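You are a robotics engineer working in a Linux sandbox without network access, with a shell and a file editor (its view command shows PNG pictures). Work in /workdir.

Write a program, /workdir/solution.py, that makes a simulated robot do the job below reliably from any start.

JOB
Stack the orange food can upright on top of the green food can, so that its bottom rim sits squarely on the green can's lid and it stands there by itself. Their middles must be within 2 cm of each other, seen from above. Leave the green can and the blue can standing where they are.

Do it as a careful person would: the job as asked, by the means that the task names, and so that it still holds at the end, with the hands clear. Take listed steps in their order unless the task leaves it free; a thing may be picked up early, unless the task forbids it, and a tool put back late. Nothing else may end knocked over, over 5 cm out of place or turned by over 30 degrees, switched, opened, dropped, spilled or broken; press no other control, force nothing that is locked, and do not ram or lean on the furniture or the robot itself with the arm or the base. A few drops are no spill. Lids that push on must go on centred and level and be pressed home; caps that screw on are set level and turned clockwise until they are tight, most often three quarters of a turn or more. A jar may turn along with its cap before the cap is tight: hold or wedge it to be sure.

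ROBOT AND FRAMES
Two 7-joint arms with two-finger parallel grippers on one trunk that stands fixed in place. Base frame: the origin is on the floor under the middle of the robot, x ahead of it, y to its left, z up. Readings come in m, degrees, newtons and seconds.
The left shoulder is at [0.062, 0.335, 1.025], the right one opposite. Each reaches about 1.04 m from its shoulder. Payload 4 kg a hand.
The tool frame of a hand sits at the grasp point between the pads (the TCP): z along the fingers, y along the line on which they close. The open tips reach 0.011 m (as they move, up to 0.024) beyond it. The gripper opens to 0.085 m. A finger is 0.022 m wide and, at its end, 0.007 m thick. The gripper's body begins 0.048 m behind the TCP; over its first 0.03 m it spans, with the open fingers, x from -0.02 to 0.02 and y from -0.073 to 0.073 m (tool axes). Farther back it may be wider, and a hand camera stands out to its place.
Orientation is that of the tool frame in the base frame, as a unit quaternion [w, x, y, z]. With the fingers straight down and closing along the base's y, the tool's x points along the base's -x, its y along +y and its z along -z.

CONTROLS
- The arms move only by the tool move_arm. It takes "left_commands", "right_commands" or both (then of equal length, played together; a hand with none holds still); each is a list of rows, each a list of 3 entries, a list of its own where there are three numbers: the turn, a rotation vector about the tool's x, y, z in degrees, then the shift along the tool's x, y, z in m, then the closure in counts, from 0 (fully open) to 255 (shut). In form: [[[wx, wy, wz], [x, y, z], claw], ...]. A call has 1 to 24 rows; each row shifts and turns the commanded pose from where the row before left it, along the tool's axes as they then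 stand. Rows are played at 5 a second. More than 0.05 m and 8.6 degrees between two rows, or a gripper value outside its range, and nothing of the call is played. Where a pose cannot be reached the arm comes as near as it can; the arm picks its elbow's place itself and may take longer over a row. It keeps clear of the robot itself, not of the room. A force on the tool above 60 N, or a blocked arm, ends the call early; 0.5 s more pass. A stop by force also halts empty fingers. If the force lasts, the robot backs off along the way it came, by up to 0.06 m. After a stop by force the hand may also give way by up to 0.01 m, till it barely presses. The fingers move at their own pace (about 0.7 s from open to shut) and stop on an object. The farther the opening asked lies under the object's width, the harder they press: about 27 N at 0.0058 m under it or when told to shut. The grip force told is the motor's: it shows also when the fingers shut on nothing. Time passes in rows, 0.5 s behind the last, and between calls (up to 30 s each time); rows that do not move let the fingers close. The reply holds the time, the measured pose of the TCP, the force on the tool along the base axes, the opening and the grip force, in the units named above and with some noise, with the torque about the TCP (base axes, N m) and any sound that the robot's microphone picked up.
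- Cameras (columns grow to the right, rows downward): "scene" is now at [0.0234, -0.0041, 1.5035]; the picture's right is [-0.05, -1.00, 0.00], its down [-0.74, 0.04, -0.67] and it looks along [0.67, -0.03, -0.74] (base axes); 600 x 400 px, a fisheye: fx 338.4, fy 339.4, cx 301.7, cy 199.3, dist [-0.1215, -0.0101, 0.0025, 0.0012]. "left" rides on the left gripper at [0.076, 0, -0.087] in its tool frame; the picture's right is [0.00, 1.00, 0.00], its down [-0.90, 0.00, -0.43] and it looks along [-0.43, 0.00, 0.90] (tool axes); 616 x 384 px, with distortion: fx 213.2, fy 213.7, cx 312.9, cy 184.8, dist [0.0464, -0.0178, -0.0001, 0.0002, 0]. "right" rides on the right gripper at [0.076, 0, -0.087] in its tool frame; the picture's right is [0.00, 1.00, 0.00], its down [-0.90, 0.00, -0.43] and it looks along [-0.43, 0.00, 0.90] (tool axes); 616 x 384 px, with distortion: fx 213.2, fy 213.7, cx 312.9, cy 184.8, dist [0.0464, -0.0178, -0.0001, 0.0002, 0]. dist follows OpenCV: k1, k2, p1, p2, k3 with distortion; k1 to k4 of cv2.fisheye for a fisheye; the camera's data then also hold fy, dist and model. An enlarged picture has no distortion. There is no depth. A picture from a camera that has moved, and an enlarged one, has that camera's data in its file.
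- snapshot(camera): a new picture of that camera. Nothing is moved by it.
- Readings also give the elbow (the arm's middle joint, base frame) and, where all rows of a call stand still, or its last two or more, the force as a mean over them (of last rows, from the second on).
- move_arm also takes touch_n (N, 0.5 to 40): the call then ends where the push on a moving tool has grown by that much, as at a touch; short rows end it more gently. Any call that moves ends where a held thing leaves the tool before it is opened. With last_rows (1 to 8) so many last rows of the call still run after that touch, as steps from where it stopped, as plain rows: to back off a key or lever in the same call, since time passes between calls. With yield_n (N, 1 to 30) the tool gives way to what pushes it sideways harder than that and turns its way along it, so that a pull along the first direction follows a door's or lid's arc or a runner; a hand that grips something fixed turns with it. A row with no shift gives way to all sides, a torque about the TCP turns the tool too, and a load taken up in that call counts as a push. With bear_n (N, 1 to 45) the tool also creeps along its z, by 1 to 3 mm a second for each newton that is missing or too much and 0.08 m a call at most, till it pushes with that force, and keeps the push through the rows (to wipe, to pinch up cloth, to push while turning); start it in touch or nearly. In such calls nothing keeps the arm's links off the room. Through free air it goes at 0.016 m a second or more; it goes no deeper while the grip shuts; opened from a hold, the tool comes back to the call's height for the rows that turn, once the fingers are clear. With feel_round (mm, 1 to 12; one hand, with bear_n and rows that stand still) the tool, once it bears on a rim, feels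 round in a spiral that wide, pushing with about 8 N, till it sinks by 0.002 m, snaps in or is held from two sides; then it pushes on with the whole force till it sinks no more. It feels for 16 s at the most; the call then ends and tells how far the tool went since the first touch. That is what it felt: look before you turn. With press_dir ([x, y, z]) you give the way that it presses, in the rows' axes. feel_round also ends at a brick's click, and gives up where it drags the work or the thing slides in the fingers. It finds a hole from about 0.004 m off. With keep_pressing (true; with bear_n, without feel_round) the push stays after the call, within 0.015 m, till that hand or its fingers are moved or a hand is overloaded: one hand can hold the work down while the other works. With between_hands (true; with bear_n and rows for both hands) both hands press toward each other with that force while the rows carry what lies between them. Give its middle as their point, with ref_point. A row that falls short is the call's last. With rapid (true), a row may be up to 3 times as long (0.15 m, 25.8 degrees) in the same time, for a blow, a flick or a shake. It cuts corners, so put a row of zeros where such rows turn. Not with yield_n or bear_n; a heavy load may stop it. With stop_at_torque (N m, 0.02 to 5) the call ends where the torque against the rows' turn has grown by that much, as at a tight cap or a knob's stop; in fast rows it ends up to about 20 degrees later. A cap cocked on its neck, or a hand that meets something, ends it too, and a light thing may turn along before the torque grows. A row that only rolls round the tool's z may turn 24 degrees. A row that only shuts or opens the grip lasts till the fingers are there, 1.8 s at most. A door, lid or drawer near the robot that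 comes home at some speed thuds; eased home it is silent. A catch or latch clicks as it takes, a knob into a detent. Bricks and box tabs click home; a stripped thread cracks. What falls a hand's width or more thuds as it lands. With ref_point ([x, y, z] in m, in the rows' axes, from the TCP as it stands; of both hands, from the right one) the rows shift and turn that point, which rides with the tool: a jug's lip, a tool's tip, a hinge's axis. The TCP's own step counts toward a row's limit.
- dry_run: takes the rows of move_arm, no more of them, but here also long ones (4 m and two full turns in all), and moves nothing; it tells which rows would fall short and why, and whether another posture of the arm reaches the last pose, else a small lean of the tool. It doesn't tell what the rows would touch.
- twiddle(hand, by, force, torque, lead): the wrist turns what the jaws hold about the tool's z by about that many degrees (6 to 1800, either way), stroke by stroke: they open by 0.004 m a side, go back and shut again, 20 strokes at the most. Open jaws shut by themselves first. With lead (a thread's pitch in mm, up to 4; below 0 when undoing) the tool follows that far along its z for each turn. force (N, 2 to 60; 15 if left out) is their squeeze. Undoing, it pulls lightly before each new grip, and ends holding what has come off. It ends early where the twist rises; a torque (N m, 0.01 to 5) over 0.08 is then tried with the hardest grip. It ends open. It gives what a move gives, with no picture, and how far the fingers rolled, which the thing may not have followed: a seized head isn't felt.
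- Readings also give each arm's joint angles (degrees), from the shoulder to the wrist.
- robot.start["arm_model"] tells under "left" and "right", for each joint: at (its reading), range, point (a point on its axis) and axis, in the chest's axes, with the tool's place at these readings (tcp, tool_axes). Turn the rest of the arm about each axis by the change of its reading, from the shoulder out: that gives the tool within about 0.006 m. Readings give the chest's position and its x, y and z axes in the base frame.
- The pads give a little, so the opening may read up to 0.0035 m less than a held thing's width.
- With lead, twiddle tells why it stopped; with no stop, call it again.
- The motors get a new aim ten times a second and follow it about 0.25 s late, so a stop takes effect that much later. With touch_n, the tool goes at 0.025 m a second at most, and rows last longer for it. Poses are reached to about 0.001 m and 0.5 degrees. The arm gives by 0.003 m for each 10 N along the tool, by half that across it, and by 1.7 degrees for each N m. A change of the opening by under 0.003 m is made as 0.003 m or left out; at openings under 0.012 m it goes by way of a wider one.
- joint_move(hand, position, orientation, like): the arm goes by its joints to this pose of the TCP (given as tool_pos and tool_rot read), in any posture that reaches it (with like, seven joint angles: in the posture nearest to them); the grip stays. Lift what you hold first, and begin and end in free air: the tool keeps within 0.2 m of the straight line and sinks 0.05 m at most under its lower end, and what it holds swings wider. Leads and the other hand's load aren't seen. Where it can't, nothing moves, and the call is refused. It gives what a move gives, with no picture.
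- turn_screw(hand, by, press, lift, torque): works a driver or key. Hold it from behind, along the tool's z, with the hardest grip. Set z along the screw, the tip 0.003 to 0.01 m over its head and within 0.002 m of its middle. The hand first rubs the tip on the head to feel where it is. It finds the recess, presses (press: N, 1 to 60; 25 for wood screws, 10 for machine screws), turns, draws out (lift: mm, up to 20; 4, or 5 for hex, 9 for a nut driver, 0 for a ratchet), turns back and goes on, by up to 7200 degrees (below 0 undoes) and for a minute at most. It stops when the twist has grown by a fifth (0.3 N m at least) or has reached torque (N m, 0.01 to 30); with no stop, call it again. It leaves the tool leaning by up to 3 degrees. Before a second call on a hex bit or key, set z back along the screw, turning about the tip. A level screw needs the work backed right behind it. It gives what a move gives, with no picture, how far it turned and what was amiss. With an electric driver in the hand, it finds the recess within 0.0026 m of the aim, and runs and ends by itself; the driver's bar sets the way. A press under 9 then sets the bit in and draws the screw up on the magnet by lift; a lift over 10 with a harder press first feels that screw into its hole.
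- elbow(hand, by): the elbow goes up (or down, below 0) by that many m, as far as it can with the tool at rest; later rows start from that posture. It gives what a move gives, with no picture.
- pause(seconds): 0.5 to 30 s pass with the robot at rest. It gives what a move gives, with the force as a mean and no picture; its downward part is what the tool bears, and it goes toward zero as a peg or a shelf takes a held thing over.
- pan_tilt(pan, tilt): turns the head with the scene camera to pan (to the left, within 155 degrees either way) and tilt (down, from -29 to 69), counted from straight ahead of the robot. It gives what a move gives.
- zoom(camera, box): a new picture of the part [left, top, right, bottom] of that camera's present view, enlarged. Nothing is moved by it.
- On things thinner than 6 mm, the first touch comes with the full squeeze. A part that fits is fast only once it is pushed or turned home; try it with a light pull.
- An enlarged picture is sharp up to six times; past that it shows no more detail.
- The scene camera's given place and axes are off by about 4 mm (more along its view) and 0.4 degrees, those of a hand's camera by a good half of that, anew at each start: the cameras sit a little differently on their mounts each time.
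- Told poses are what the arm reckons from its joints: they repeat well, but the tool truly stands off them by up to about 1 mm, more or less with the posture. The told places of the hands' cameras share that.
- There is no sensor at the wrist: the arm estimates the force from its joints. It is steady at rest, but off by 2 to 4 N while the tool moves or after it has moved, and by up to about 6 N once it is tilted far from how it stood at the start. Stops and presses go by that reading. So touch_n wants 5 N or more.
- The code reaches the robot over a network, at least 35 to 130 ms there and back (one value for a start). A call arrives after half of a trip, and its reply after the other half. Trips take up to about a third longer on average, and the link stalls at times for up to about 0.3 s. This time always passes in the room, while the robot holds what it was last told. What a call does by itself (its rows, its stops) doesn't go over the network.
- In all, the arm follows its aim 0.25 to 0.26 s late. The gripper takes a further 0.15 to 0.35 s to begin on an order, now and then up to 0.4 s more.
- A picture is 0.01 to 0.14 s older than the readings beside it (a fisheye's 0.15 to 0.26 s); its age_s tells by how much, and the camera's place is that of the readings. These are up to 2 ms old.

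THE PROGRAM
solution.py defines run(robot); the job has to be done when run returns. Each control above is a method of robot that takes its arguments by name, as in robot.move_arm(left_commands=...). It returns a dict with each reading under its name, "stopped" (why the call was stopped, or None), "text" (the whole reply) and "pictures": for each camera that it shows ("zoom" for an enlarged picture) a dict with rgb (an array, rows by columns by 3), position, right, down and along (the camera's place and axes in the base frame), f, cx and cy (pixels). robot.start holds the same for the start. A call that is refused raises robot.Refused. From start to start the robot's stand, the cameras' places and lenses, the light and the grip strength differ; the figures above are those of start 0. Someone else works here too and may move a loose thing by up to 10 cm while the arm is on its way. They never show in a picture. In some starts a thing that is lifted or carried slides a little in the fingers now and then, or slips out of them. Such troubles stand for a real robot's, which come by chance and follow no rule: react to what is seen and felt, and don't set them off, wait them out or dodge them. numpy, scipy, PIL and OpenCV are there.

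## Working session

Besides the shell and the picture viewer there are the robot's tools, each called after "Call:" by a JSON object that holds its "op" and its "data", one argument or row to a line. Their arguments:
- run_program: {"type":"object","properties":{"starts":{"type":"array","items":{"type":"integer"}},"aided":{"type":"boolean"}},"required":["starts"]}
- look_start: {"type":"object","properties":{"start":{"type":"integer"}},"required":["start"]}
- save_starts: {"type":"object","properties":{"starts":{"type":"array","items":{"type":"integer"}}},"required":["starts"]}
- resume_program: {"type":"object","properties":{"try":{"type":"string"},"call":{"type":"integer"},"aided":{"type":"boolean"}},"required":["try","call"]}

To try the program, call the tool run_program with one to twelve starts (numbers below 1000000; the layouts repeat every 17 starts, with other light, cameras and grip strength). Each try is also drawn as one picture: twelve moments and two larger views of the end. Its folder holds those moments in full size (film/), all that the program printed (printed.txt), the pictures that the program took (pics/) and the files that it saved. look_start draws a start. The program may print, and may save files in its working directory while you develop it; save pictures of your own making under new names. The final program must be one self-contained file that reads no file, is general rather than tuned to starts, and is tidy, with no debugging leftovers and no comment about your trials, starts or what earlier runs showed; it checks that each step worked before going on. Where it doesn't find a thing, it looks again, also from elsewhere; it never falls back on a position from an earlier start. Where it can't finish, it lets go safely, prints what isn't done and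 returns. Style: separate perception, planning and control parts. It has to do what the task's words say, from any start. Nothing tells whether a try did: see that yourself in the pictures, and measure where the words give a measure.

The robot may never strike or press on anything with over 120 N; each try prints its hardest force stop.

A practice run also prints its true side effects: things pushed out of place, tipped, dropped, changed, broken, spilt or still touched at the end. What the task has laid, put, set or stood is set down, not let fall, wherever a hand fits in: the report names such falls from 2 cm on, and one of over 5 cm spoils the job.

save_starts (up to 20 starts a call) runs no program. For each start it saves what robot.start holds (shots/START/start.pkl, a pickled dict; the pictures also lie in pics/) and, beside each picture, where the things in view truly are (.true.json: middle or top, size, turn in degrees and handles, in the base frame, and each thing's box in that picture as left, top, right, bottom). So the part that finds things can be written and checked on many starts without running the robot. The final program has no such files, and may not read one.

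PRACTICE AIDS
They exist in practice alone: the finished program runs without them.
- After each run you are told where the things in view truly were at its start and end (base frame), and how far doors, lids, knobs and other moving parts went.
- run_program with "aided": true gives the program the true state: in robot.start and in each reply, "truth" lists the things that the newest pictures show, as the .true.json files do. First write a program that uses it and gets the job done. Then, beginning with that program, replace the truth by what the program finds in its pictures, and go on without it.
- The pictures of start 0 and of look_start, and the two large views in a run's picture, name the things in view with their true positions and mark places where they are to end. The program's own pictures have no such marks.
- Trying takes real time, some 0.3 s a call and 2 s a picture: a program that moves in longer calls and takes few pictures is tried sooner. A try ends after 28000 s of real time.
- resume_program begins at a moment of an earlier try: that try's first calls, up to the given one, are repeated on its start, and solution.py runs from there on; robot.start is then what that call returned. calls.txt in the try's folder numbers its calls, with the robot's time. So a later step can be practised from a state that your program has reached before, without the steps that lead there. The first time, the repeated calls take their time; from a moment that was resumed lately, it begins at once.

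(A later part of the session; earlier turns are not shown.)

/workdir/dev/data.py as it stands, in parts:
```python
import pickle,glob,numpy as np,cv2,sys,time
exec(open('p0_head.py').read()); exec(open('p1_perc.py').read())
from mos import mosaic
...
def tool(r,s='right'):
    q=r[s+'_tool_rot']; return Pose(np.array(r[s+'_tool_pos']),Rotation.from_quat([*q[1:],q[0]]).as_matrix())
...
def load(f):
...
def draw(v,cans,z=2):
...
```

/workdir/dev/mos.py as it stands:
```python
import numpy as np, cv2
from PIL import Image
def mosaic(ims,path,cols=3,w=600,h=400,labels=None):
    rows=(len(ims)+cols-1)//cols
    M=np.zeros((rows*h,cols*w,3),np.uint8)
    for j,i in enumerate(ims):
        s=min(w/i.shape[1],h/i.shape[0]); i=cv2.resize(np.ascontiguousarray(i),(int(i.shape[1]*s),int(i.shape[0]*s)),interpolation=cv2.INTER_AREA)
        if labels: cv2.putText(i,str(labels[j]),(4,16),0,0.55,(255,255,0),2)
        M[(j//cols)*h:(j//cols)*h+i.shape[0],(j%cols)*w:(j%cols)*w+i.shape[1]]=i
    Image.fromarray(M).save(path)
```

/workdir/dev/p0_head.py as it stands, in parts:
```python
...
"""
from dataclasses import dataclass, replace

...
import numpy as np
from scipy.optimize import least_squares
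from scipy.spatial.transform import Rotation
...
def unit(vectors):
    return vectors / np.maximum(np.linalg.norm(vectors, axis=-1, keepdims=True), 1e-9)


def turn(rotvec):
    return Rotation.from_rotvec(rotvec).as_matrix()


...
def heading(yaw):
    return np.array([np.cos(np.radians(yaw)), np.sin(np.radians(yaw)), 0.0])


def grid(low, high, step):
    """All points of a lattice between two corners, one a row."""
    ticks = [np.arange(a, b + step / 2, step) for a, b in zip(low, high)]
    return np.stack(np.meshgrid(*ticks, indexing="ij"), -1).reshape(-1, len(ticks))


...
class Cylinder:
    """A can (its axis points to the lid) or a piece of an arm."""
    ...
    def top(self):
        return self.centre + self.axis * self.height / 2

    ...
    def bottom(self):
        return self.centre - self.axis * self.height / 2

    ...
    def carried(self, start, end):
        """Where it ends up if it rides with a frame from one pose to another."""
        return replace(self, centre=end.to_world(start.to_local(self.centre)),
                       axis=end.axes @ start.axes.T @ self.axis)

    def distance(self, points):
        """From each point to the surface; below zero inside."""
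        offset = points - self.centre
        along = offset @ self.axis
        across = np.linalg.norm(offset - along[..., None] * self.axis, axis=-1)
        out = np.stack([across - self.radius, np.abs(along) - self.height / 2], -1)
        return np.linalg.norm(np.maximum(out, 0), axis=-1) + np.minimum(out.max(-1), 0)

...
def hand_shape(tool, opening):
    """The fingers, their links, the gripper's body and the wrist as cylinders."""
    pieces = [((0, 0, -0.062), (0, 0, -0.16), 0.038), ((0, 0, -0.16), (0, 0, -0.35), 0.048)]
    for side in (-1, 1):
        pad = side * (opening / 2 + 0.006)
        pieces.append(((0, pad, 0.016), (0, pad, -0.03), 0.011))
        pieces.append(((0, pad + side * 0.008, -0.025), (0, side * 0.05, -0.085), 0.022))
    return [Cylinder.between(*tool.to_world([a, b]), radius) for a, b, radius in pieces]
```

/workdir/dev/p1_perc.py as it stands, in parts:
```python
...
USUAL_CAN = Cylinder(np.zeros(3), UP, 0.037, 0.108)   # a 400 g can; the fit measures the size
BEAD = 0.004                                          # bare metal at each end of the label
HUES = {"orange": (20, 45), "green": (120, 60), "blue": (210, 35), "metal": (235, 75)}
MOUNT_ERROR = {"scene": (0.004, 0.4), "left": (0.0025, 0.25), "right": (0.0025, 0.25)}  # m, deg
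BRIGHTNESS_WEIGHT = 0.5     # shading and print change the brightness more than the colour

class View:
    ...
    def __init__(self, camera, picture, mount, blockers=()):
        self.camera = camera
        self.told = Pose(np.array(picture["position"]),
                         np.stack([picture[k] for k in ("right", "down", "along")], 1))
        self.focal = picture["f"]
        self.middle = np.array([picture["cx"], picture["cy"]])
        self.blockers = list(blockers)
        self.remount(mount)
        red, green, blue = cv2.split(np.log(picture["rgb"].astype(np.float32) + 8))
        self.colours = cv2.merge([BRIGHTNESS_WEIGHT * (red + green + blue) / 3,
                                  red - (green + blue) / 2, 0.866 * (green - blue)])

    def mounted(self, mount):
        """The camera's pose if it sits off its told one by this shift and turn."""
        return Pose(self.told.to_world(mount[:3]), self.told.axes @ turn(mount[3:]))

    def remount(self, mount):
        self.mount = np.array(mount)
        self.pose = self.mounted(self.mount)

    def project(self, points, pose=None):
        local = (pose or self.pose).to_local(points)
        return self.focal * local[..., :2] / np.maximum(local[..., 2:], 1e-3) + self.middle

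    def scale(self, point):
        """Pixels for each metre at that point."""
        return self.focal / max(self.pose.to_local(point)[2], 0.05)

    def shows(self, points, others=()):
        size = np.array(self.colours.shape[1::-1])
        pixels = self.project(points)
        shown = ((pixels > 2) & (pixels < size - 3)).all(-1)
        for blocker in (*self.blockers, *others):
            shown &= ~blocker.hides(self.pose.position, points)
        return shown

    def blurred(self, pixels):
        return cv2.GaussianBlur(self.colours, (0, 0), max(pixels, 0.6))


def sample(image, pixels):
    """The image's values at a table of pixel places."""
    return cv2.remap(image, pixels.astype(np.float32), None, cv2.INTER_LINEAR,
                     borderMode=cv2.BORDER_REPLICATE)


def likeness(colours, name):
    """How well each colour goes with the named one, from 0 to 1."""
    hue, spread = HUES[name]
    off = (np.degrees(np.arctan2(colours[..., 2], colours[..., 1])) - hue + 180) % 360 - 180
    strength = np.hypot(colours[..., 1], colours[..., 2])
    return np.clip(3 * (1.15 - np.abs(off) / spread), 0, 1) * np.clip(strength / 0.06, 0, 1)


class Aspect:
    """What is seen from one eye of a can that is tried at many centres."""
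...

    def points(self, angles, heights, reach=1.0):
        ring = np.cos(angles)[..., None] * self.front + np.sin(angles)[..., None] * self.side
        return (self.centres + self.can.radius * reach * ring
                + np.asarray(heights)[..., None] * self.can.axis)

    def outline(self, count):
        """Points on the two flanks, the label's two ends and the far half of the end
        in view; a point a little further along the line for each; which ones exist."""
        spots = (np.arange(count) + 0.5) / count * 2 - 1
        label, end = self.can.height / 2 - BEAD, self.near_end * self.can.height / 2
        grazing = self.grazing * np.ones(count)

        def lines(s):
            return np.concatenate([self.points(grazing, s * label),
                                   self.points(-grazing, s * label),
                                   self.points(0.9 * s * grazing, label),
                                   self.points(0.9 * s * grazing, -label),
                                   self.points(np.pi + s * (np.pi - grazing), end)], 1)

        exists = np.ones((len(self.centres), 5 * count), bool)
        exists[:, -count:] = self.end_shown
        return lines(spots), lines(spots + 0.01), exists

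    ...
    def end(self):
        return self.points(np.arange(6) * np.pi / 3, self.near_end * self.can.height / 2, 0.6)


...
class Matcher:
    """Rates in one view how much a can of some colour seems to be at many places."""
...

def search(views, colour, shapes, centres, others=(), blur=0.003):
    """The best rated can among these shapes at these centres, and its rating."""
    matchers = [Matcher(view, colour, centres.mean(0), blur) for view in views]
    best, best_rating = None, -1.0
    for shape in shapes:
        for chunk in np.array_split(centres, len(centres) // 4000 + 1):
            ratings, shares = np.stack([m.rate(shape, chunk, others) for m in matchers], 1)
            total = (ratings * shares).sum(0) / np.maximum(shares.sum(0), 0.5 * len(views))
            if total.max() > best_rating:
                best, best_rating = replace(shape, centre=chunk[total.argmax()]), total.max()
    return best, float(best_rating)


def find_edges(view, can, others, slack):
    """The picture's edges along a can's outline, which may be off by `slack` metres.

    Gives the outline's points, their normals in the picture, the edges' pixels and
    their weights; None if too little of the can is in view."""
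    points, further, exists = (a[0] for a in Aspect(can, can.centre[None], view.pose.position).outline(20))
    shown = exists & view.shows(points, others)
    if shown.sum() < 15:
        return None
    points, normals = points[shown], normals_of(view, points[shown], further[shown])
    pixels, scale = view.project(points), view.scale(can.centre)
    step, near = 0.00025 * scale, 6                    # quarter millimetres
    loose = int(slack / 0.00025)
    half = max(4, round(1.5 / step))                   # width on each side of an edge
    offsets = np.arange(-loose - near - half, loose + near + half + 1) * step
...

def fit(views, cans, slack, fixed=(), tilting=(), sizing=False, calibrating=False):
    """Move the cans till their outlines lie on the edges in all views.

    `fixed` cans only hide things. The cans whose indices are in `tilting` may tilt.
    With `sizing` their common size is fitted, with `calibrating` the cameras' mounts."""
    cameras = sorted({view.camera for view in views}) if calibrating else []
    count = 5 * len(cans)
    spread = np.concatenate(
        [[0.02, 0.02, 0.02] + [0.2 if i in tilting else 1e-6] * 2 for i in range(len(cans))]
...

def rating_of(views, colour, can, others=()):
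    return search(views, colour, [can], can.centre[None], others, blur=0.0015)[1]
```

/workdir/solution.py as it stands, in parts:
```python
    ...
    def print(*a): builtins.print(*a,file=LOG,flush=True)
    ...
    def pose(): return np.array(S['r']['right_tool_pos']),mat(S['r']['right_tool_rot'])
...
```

```bash
cd /workdir/dev; python3 - <<'EOF'
s=open('p1_perc.py').read()
s=s.replace('''BEAD = 0.004                                          # bare metal at each end of the label
''','''BEAD = 0.0055                                         # bare metal between the label and an end
ROUNDING = 0.001                                      # of the rim's edge
''')
s=s.replace('{"scene": (0.004, 0.4), "left": (0.0025, 0.25), "right": (0.0025, 0.25)}','{"scene": (0.003, 0.3), "left": (0.0015, 0.17), "right": (0.0015, 0.17)}')
s=s.replace('''np.array([picture["cx"], picture["cy"]])''','''np.array([picture["cx"], picture["cy"]]) - 0.5''')
s=s.replace('''    def shows(self, points, others=()):
        size = np.array(self.colours.shape[1::-1])
        pixels = self.project(points)
        shown = ((pixels > 2) & (pixels < size - 3)).all(-1)
        for blocker in (*self.blockers, *others):
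''','''    def shows(self, points, others):
        """Which points are in the picture and hidden neither by the arms nor by the
        other things. With `others` None, nothing is taken to hide them."""
        size = np.array(self.colours.shape[1::-1])
        pixels = self.project(points)
        shown = ((pixels > 2) & (pixels < size - 3)).all(-1)
        for blocker in () if others is None else (*self.blockers, *others):
''')
s=s.replace('''        """Points on the two flanks, the label's two ends and the far half of the end
        in view; a point a little further along the line for each; which ones exist."""''','''        """Points on the two flanks, the label's nearer edge and the outer halves of both
        rims; a point a little further along the line for each; which ones exist."""''')
s=s.replace('''        label, end = self.can.height / 2 - BEAD, self.near_end * self.can.height / 2
''','''        label = self.near_end * (self.can.height / 2 - BEAD)
        rim = self.near_end * (self.can.height / 2 - ROUNDING)
''')
s=s.replace("self.points(0.9 * s * grazing, -label)","self.points(0.9 * s * grazing, -rim)").replace("(np.pi - grazing), end)","(np.pi - grazing), rim)")
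a=s.index('def search('); b=s.index('def find_edges')
s=s[:a]+'''def search(views, colour, shapes, centres, others=(), blur=0.003):
    """The best rated can among these shapes at these centres, and its rating."""
    matchers = [Matcher(view, colour, centres.mean(0), blur) for view in views]

    def rate(shape, places, hiding):
        ratings, shares = np.stack([m.rate(shape, places, hiding) for m in matchers], 1)
        return (ratings * shares).sum(0) / np.maximum(shares.sum(0), 0.4 * len(views))

    best, best_rating = None, -1.0
    for shape in shapes:
        places = centres
        if len(places) > 400:
            chunks = np.array_split(places, len(places) // 3000 + 1)
            rough = np.concatenate([rate(shape, chunk, None) for chunk in chunks])
            places = places[np.argsort(-rough)[:400]]
        ratings = rate(shape, places, others)
        if ratings.max() > best_rating:
            best, best_rating = replace(shape, centre=places[ratings.argmax()]), ratings.max()
    return best, float(best_rating)


'''+s[b:]
s=s.replace('''    points, further, exists = (a[0] for a in Aspect(can, can.centre[None], view.pose.position).outline(20))
''','''    aspect = Aspect(can, can.centre[None], view.pose.position)
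    points, further, exists = (part[0] for part in aspect.outline(20))
''')
open('p1_perc.py','w').write(s)
s=open('p0_head.py').read()
s=s.replace('''    """The fingers, their links, the gripper's body and the wrist as cylinders."""
    pieces = [((0, 0, -0.062), (0, 0, -0.16), 0.038), ((0, 0, -0.16), (0, 0, -0.35), 0.048)]
''','''    """The gripper, the wrist and what is mounted on them, as cylinders."""
    pieces = [((0, 0, -0.062), (0, 0, -0.16), 0.038),                 # body
              ((0, 0, -0.16), (0, 0, -0.35), 0.048),                  # wrist
              ((0.08, 0, -0.096), (0.095, 0, -0.128), 0.028),         # camera
              ((0.055, -0.045, -0.18), (0.055, 0.045, -0.18), 0.025),  # sensor housing
              ((-0.04, 0, -0.11), (-0.04, 0, -0.14), 0.018)]          # plug
''')
open('p0_head.py','w').write(s)
EOF
cat > p2_scene.py <<'EOF'
WORK_LOW, WORK_HIGH = np.array([0.5, -0.45, 0.8]), np.array([1.1, 0.45, 1.15])   # what is searched
FOUND = 0.3       # the least rating of a can that is really there


@dataclass
class Layout:
    """The cans by their colours, and the height of the top that they stand on."""
    cans: dict
    counter: float

    def others(self, colour):
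        return [can for name, can in self.cans.items() if name != colour]


def level_grid(height, low=WORK_LOW, high=WORK_HIGH, step=0.005):
    return grid((low[0], low[1], height), (high[0], high[1], height), step)


def vacant(centres, can, others):
    """The centres at which that can would not be inside another."""
    for other in others:
        centres = centres[other.distance(centres) > can.radius - 0.008]
    return centres


def locate(views, colour, shapes, centres, others, tilting=False):
    """Search, then fit: the can and its rating."""
    can, _ = search(views, colour, shapes, centres, others)
    can, = fit(views, [can], 0.006, fixed=others, tilting=[0] if tilting else [])
    return can, rating_of(views, colour, can, others)


def find_green(views):
    """The green can at any height: where two cameras agree on its colour."""
    centres = grid(WORK_LOW, WORK_HIGH, 0.008)
    votes = np.zeros(len(centres))
    for view in views:
        green = likeness(view.blurred(0.008 * view.scale(centres.mean(0))), "green") > 0.5
        shown = view.shows(centres, None)
        columns, rows = view.project(centres[shown]).astype(int).T
        votes[shown] += green[rows, columns]
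    if not (votes >= 2).any():
        return None
    can, _ = search(views, "green", [USUAL_CAN], centres[votes >= 2], blur=0.004)
    can, = fit(views, [can], 0.012, calibrating=True)
    return can if rating_of(views, "green", can) > FOUND else None


def find_orange(views, shape, counter, others):
    """The orange can, standing on the counter or on another can, or else lying."""
    centres = [vacant(level_grid(counter + shape.height / 2), shape, others)]
    centres += [level_grid(other.top[2] + shape.height / 2, other.top - 0.035, other.top + 0.035)
                for other in others]
    can, rating = locate(views, "orange", [shape], np.concatenate(centres), others)
    if rating < 1.4 * FOUND:
        shapes = [replace(shape, axis=heading(yaw)) for yaw in range(0, 180, 10)]
        centres = vacant(level_grid(counter + shape.radius, step=0.007), shape, others)
        lying, lying_rating = locate(views, "orange", shapes, centres, others, tilting=True)
        if lying_rating > rating:
            can, rating = replace(lying, axis=unit(lying.axis * [1, 1, 0])), lying_rating
    return can if rating > FOUND else None


def survey(views):
    """Find the cans afresh, measure them, and bring the cameras into agreement.
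    A can that is not found is left out; without the green one the result is None."""
    green = find_green(views)
    if green is None:
        return None
    cans, counter = {"green": green}, green.bottom[2]
    centres = vacant(level_grid(green.centre[2]), green, [green])
    blue, rating = locate(views, "blue", [green], centres, [green])
    if rating > FOUND:
        cans["blue"] = blue
    orange = find_orange(views, green, counter, list(cans.values()))
    if orange is not None:
        cans["orange"] = orange
    fitted = fit(views, list(cans.values()), 0.004, sizing=True, calibrating=True)
    return Layout(dict(zip(cans, fitted)), fitted[0].bottom[2])


def track(views, colour, can, others, within):
    """A resting can that may have been shifted by up to `within`; None if it is not there."""
    centres = level_grid(can.centre[2], can.centre - within, can.centre + within, 0.004)
    can, rating = locate(views, colour, [can], centres, others)
    return can if rating > FOUND else None


def find_held(views, expected, tool, others):
    """The can in the hand, which may have slid or swung between the pads; or None."""
    closing = tool.axes[:, 1]
    shapes = [replace(expected, axis=turn(closing * np.radians(swing)) @ expected.axis)
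              for swing in range(-16, 17, 8)]
    slides = grid((-0.068, -0.016), (0.024, 0.016), 0.004)
    centres = expected.centre + slides @ [expected.axis, np.cross(closing, expected.axis)]
    can, rating = locate(views, "orange", shapes, centres, others, tilting=True)
    return can if rating > FOUND else None


def label_bands(views, can, others):
    """The fine changes of the label's colour strength from the can's bottom to its lid."""
    heights = np.linspace(-1, 1, 90) * (can.height / 2 - 2 * BEAD)
    angles, heights = np.meshgrid(np.linspace(-0.7, 0.7, 15), heights, indexing="ij")
    lines = []
    for view in views:
        aspect = Aspect(can, can.centre[None], view.pose.position)
        points = aspect.points(angles.ravel() * aspect.grazing, heights.ravel())
        points = points.reshape(*angles.shape, 3)
        colours = sample(view.blurred(0.0007 * view.scale(can.centre)), view.project(points))
        strength = np.hypot(colours[..., 1], colours[..., 2])
        lines += list(strength[view.shows(points, others).all(1)])
    if not lines:
        return np.zeros(angles.shape[1])
    bands = np.median(lines, 0)
    return gaussian_filter1d(bands, 1.5) - gaussian_filter1d(bands, 6)


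def lid_first(views, can, others, upright_bands):
    """The can with its axis toward the lid, told by the bands it showed when it stood."""
    bands = label_bands(views, can, others)
    return can if bands @ upright_bands >= bands[::-1] @ upright_bands else replace(can, axis=-can.axis)


EOF
sed -i 's/^from scipy.optimize import least_squares/from scipy.ndimage import gaussian_filter1d\nfrom scipy.optimize import least_squares/' p0_head.py
sed -i "s/exec(open('p1_perc.py').read())/exec(open('p1_perc.py').read()); exec(open('p2_scene.py').read())/" data.py
cat > t3.py <<'EOF'
from data import *
_loc=locate; R=[]
def locate(*a,**k):
    r=_loc(*a,**k); R.append(round(r[1],2)); return r
import data; data.locate=locate
for f in sorted(glob.glob('../runs/007*/shots.pkl'))[int(sys.argv[1])::2]:
    D=load(f); M={}; print(f[-18:-10]); bands=None
    for tag,V,T in D:
        views=list(V.values()); t0=time.time(); R.clear(); line=''
        e=lambda c,n: 'LOST' if c is None else (c.centre-T[n].centre)*1e3
        if tag=='survey' or (tag=='end' and T['orange'].centre[2]>1.05):
            L=survey(views); M={v.camera:v.mount for v in views}
            b=label_bands(views,L.cans['orange'],L.others('orange'))
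            if bands is None: bands=b
            line=[e(L.cans.get(n),n) for n in('orange','green','blue')]+[round(L.cans['green'].radius*1e3,1),round(L.cans['green'].height*1e3,1),'bands',round(unit(b)@unit(bands),2),round(unit(b)[::-1]@unit(bands),2)]
        else:
            for v in views: v.remount(M[v.camera])
        if tag in('pre','near'):
            o=track([v for v in views if v.camera!='scene'],'orange',L.cans['orange'],L.others('orange'),0.02); line=[e(o,'orange')]
            if tag=='pre': line+=[e(track(views,n,L.cans[n],L.others(n),0.02),n) for n in('green','blue')]
            if o is None: L.cans['orange']=T['orange']
            else: L.cans['orange']=o
        if tag=='closed': grip=V['right'].tool; o0=L.cans['orange']
        if tag in('closed','high','over'):
            tl=V['right'].tool; o=find_held([v for v in views if v.camera!='scene'],o0.carried(grip,tl),tl,L.others('orange'))
            line=[e(o,'orange'),o and round(o.tilt,1)]
            if tag!='closed': line+=[e(track(views,'green',L.cans['green'],[o or T['orange'],L.cans['blue']],0.02),'green')]
        if line: print('  ',tag,*line,R,round(time.time()-t0,1))
EOF
export OMP_NUM_THREADS=1 OPENBLAS_NUM_THREADS=1; (python3 t3.py 0 > /tmp/o0 2>&1 & python3 t3.py 1 >/tmp/o1 2>&1; wait); cat /tmp/o0 | tr -s ' '; grep -E "LOST|Error|start|high|over" /tmp/o1 | tr -s ' '
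```

```text
_start10
 survey [-3.1 0.3 2.5] [-3.5 -0.7 2.3] [-4.8 0.1 2.7] 37.2 106.9 bands 1.0 -0.07 [0.48, 0.51] 6.0
 pre [-3. 0.2 2.7] [-3.3 -0.7 2.3] [-4.9 0.2 2.7] [0.5, 0.59, 0.59] 0.7
 near [-1.9 0.3 3.6] [0.58] 0.1
 closed [-0.4 0.4 9. ] 1.1 [0.48] 0.2
 survey [-2.2 1. 1.8] [-3.4 0.2 2.2] [-4.6 1.1 2.1] 37.1 107.0 bands 0.97 -0.03 [0.5, 0.52] 5.4
 pre [-1.9 0.4 3. ] [-3. 0.2 1.9] [-4.5 1.1 2.2] [0.49, 0.6, 0.58] 0.7
 near [-2.4 -0.2 3.7] [0.59] 0.1
 closed [-0.7 0.3 7.5] 0.5 [0.48] 0.2
 high [-0.6 0.2 4. ] 0.8 [-3.2 0.1 2. ] [0.54, 0.62] 0.7
 over [-2. -0.8 -0.2] 0.4 [-3.2 0.3 1.9] [0.47, 0.6] 0.6
Traceback (most recent call last):
 File "/workdir/dev/t3.py", line 13, in <module>
 b=label_bands(views,L.cans['orange'],L.others('orange'))
 ^^^^^^
AttributeError: 'NoneType' object has no attribute 'cans'
_start11
 high [0.6 2.6 3.9] 1.0 [-0.2 0.7 -0. ] [0.53, 0.55] 0.7
 over [-2.7 2.6 -1.1] 1.2 [-0.3 0.7 -0.1] [0.4, 0.41] 0.7
AttributeError: 'NoneType' object has no attribute 'cans'
```

```bash
cd /workdir/dev; cat > t4.py <<'EOF'
from data import *
ims=[]
for n in (10,11,8):
    D=load(f'../runs/007_start{n}/shots.pkl')
    tag,V,T=[d for d in D if d[0]=='over'][0]
    o=T['orange']; oth=[T['green'],T['blue']]
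    vs=[V['right'],V['left']]
    c=find_held(vs,o,V['right'].tool,oth); print((c.centre-o.centre)*1e3,c.tilt)
    ims+=[draw(V['right'],[o],3),draw(V['right'],[c],3),draw(V['left'],[c],3)]
mosaic(ims,'/tmp/a.png',3,520,460)
EOF
python3 t4.py
```

```text
[-0.5 -1.1 -0.7] 0.045690506458868387
[-4.3  3.3 -1.6] 0.9179495854950301
[-0.6  2.9 -2.6] 7.394863304135782
```

View /tmp/a.png

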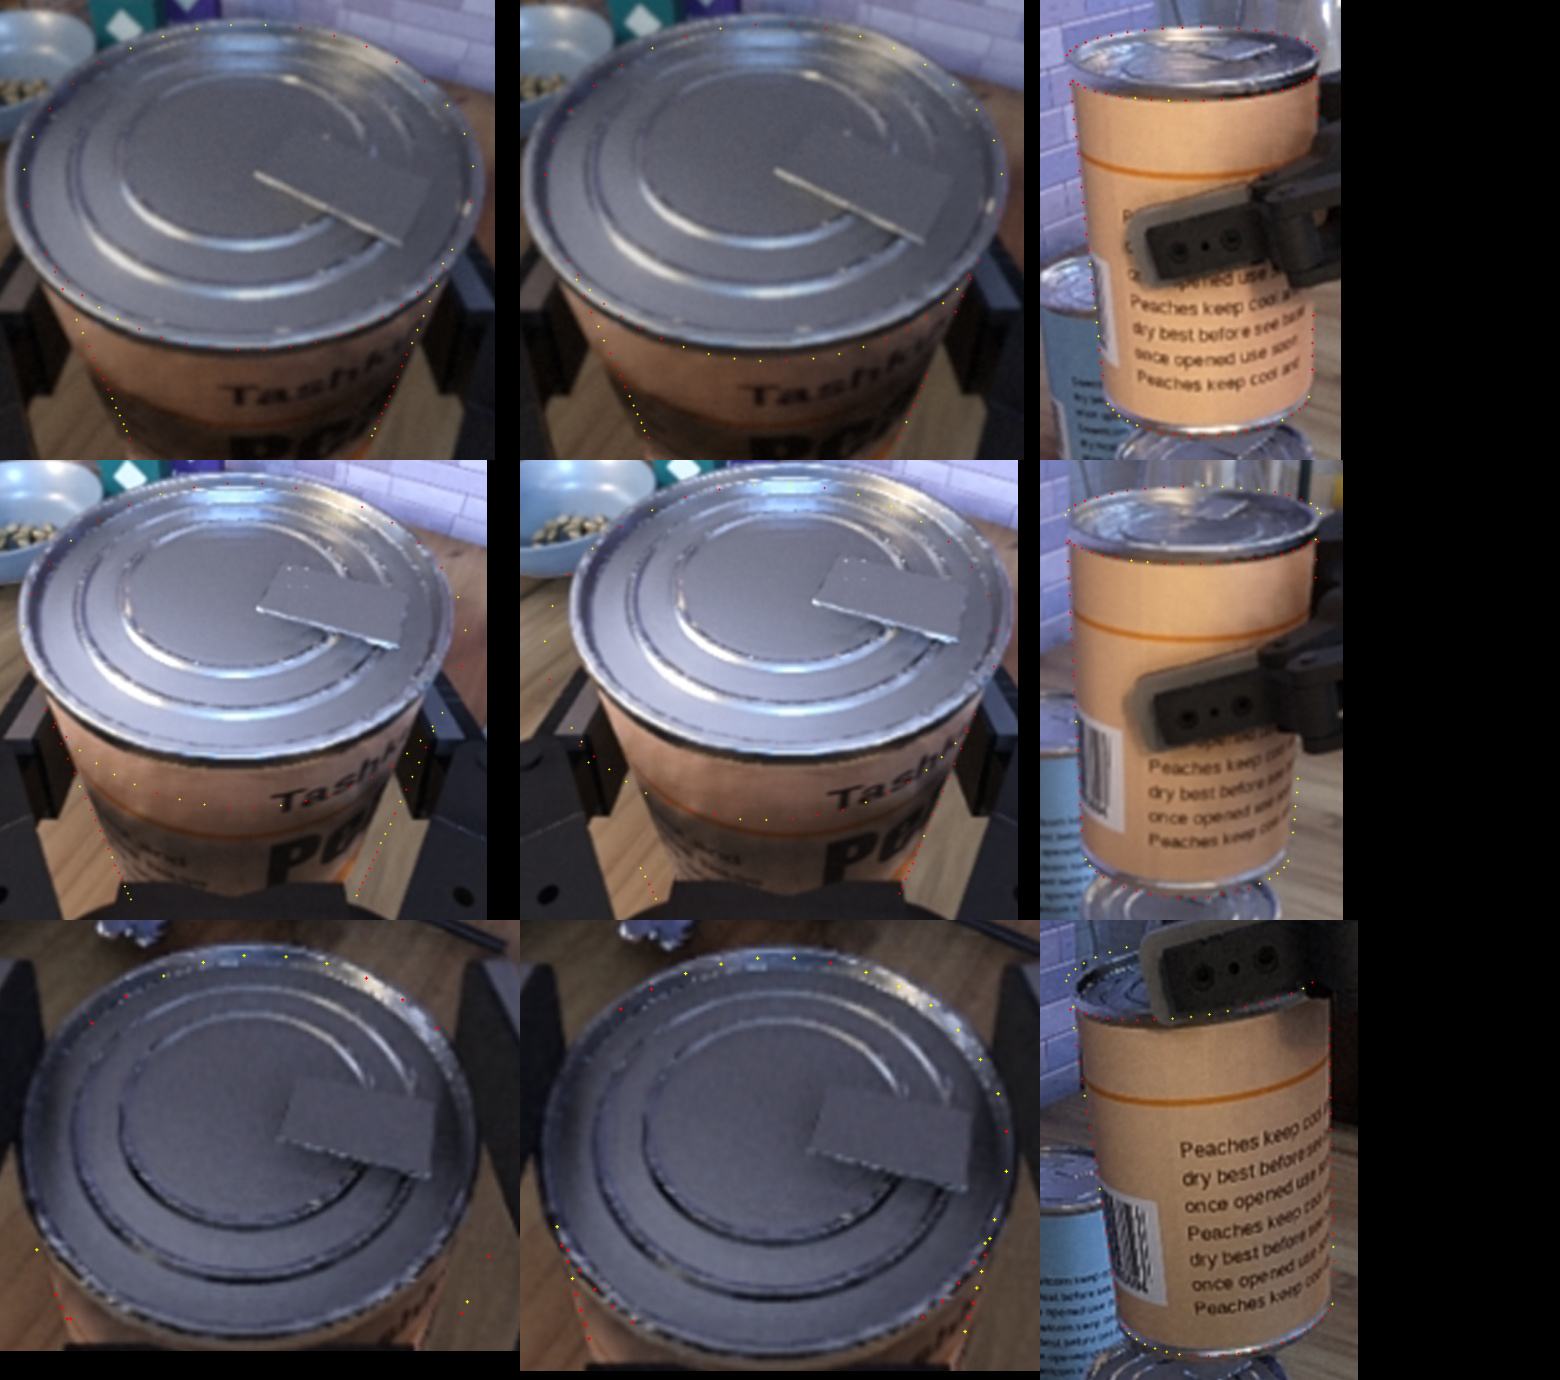

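```bash
cd /workdir/dev; python3 - <<'EOF'
s=open('p1_perc.py').read()
s=s.replace('''BEAD = 0.0055                                         # bare metal between the label and an end
ROUNDING = 0.001                                      # of the rim's edge
''','''BEAD = 0.005                                          # bare metal between the label and an end
FLARE, ROUNDING = 0.001, 0.001                        # the rim: how it stands out, its edge
''')
s=s.replace("        self.remount(mount)\n","        self.mount, self.pose = mount, self.mounted(mount)\n",1)
s=s.replace('''    def remount(self, mount):
        self.mount = np.array(mount)
        self.pose = self.mounted(self.mount)
''','''    def remounted(self, mount):
        view = copy(self)
        view.mount, view.pose = mount, self.mounted(mount)
        return view
''')
s=s.replace('''    def points(self, angles, heights, reach=1.0):''','''    def points(self, angles, heights, outward=0.0):''')
s=s.replace("self.can.radius * reach * ring","(self.can.radius + outward) * ring")
s=s.replace("self.points(0.9 * s * grazing, -rim)","self.points(0.9 * s * grazing, -rim, FLARE)").replace("(np.pi - grazing), rim)","(np.pi - grazing), rim, FLARE)")
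s=s.replace("        return self.points(np.arange(6) * np.pi / 3, self.near_end * self.can.height / 2, 0.6)","        return self.points(np.arange(6) * np.pi / 3, self.near_end * self.can.height / 2,\n                           -0.4 * self.can.radius)")
a=s.index('def fit('); b=s.index('def rating_of')
s=s[:a]+'''def fit(views, cans, slack, fixed=(), tilting=(), sizing=False):
    """Move the cans, and the cameras on their mounts, till outlines and edges agree.

    `fixed` cans only hide things. The cans whose indices are in `tilting` may tilt,
    and with `sizing` their common size is fitted too. Gives the cans and the views."""
    count = 5 * len(cans)
    spread = np.concatenate(
        [[0.03] * 3 + [0.2 if i in tilting else 1e-7] * 2 for i in range(len(cans))]
        + [[0.002, 0.003] if sizing else [1e-8, 1e-8]]
        + [np.repeat([shift, np.radians(twist)], 3)
           for shift, twist in (MOUNT_ERROR[view.camera] for view in views)])
    crosswise = [np.linalg.svd(can.axis[None])[2][1:] for can in cans]

    def state(scaled):
        values = scaled * spread
        wider, taller = values[count:count + 2]
        moved = [Cylinder(can.centre + own[:3], unit(can.axis + own[3:] @ across),
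                          can.radius + wider, can.height + taller)
                 for can, across, own in zip(cans, crosswise, values[:count].reshape(-1, 5))]
        return moved, [view.remounted(mount)
                       for view, mount in zip(views, values[count + 2:].reshape(-1, 6))]

    def misfit(scaled, anchors, matches, tolerance):
        moved, seen = state(scaled)
        parts = [scaled]
        for v, i, (points, normals, edges, weights) in matches:
            old, new = anchors[i], moved[i]
            along = (points - old.centre) @ old.axis
            across = points - old.centre - along[:, None] * old.axis
            across = across - (across @ new.axis)[:, None] * new.axis
            points = (new.centre + across * new.radius / old.radius
                      + along[:, None] * new.axis * new.height / old.height)
            gaps = ((seen[v].project(points) - edges) * normals).sum(1) / seen[v].scale(old.centre)
            softened = np.sign(gaps) * tolerance * np.sqrt(np.log1p((gaps / tolerance) ** 2))
            parts.append(weights * softened / EDGE_ERROR)
        return np.concatenate(parts)

    scaled = np.concatenate([np.zeros(count + 2)] + [view.mount for view in views]) / spread
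    for reach in (slack, slack / 2, slack / 4, 0):
        now, seen = state(scaled)
        matches = [(v, i, find_edges(view, can, (*fixed, *now[:i], *now[i + 1:]), reach))
                   for v, view in enumerate(seen) for i, can in enumerate(now)]
        matches = [match for match in matches if match[2] is not None]
        scaled = least_squares(misfit, scaled, args=(now, matches, 0.0007 + reach / 3),
                               diff_step=None, ftol=1e-4, max_nfev=15).x
    return state(scaled)


'''+s[b:]
s=s.replace("diff_step=None, ","")
s=s.replace("BRIGHTNESS_WEIGHT = 0.5 ","EDGE_ERROR = 0.0015         # of one edge point, in m\nBRIGHTNESS_WEIGHT = 0.5 ")
open('p1_perc.py','w').write(s)
s=open('p0_head.py').read()
s=s.replace("from dataclasses","from copy import copy\nfrom dataclasses")
open('p0_head.py','w').write(s)
EOF
cat > t2.py <<'EOF'
from data import *
import data
from scipy.sparse import lil_matrix
runs=sorted(glob.glob('../runs/007*/shots.pkl')); cams=['left','right','scene']
obs=[]
for k,f in enumerate(runs):
    D=load(f); seen=set()
    for tag,V,T in D:
        if tag in seen or tag=='end': continue
        seen.add(tag)
        for cam,v in V.items():
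            if cam!='right' and tag not in('survey','over'): continue
            for n,c in T.items():
                if tag in('over','high') and (n!='orange' or 'start8' in f): continue
                others=[b for b in T.values() if b is not c]
                (g,),(w,)=fit([v],[c],0.012 if cam=='scene' else 0.005,fixed=others)
                if rating_of([w],n,g,others)<0.3: continue
                e=find_edges(w,g,others,0.0005)
                if e is None: continue
                p,nm,ed,wt=e; loc=p-g.centre; z=loc[:,2]
                part=np.where(z>0.0515,3,np.where(z>0.054-BEAD-1e-4,1,np.where(z<-0.0515,2,0)))
                obs.append((k,cam,v,c,loc,part,nm,ed,wt))
def res(x):
    sh=x[:12]*1e-3; M=x[12:].reshape(len(runs),3,6); out=[]
    for k,cam,v,c,loc,part,nm,ed,w in obs:
        l=loc.copy(); l[:,:2]*=(1+sh[:4][part]/0.037)[:,None]; l[:,2]+=np.r_[0,sh[4:7]][part]
        m=M[k,cams.index(cam)]; px=v.project(c.centre+l,v.mounted(np.r_[m[:3]*1e-3,np.radians(m[3:]*0.1)]))+x[7:9]
        g=((px-ed)*nm).sum(1)/v.scale(c.centre)/0.0007
        out.append(0.5*w*np.sign(g)*np.sqrt(np.log1p(g*g)))
    out.append((M/np.array([1.5,1.5,3])[:,None]).ravel()); out.append(x[:12]*0.1)
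    return np.concatenate(out)
x0=np.zeros(12+18*len(runs)); n=len(res(x0)); S=lil_matrix((n,len(x0)),dtype=int); i=0
for k,cam,v,c,loc,*_ in obs:
    S[i:i+len(loc),:12]=1; j=12+18*k+6*cams.index(cam); S[i:i+len(loc),j:j+6]=1; i+=len(loc)
for j in range(18*len(runs)): S[i+j,12+j]=1
for j in range(12): S[i+18*len(runs)+j,j]=1
r=least_squares(res,x0,jac_sparsity=S,max_nfev=60,x_scale='jac')
np.set_printoptions(precision=2)
print('dr flank,label,bottom,far',r.x[:4],'dz label,bottom,far',r.x[4:7],'px',r.x[7:9],r.cost,n)
M=r.x[12:].reshape(len(runs),3,6)
for i,c in enumerate(cams): print(c,'mean',M[:,i].mean(0),'std',M[:,i].std(0))
EOF
export OMP_NUM_THREADS=1 OPENBLAS_NUM_THREADS=1; time python3 t2.py
```

```text
dr flank,label,bottom,far [ 0.36 -0.41 -0.22 -0.37] dz label,bottom,far [-0.68  0.35  0.18] px [-0.08  0.75] 728.5818973455519 22568
left mean [-0.42 -0.11 -1.33 -0.2  -0.27 -0.23] std [1.06 0.92 1.29 0.82 0.65 0.76]
right mean [ 0.47  1.16  0.85 -0.69  0.71  0.26] std [0.88 1.24 1.76 1.4  1.18 1.24]
scene mean [ 0.36 -1.75 -1.29 -0.14  1.33  0.15] std [1.8  1.59 2.81 2.   2.61 2.26]
real	0m29.034s
user	0m25.952s
sys	0m1.234s
```

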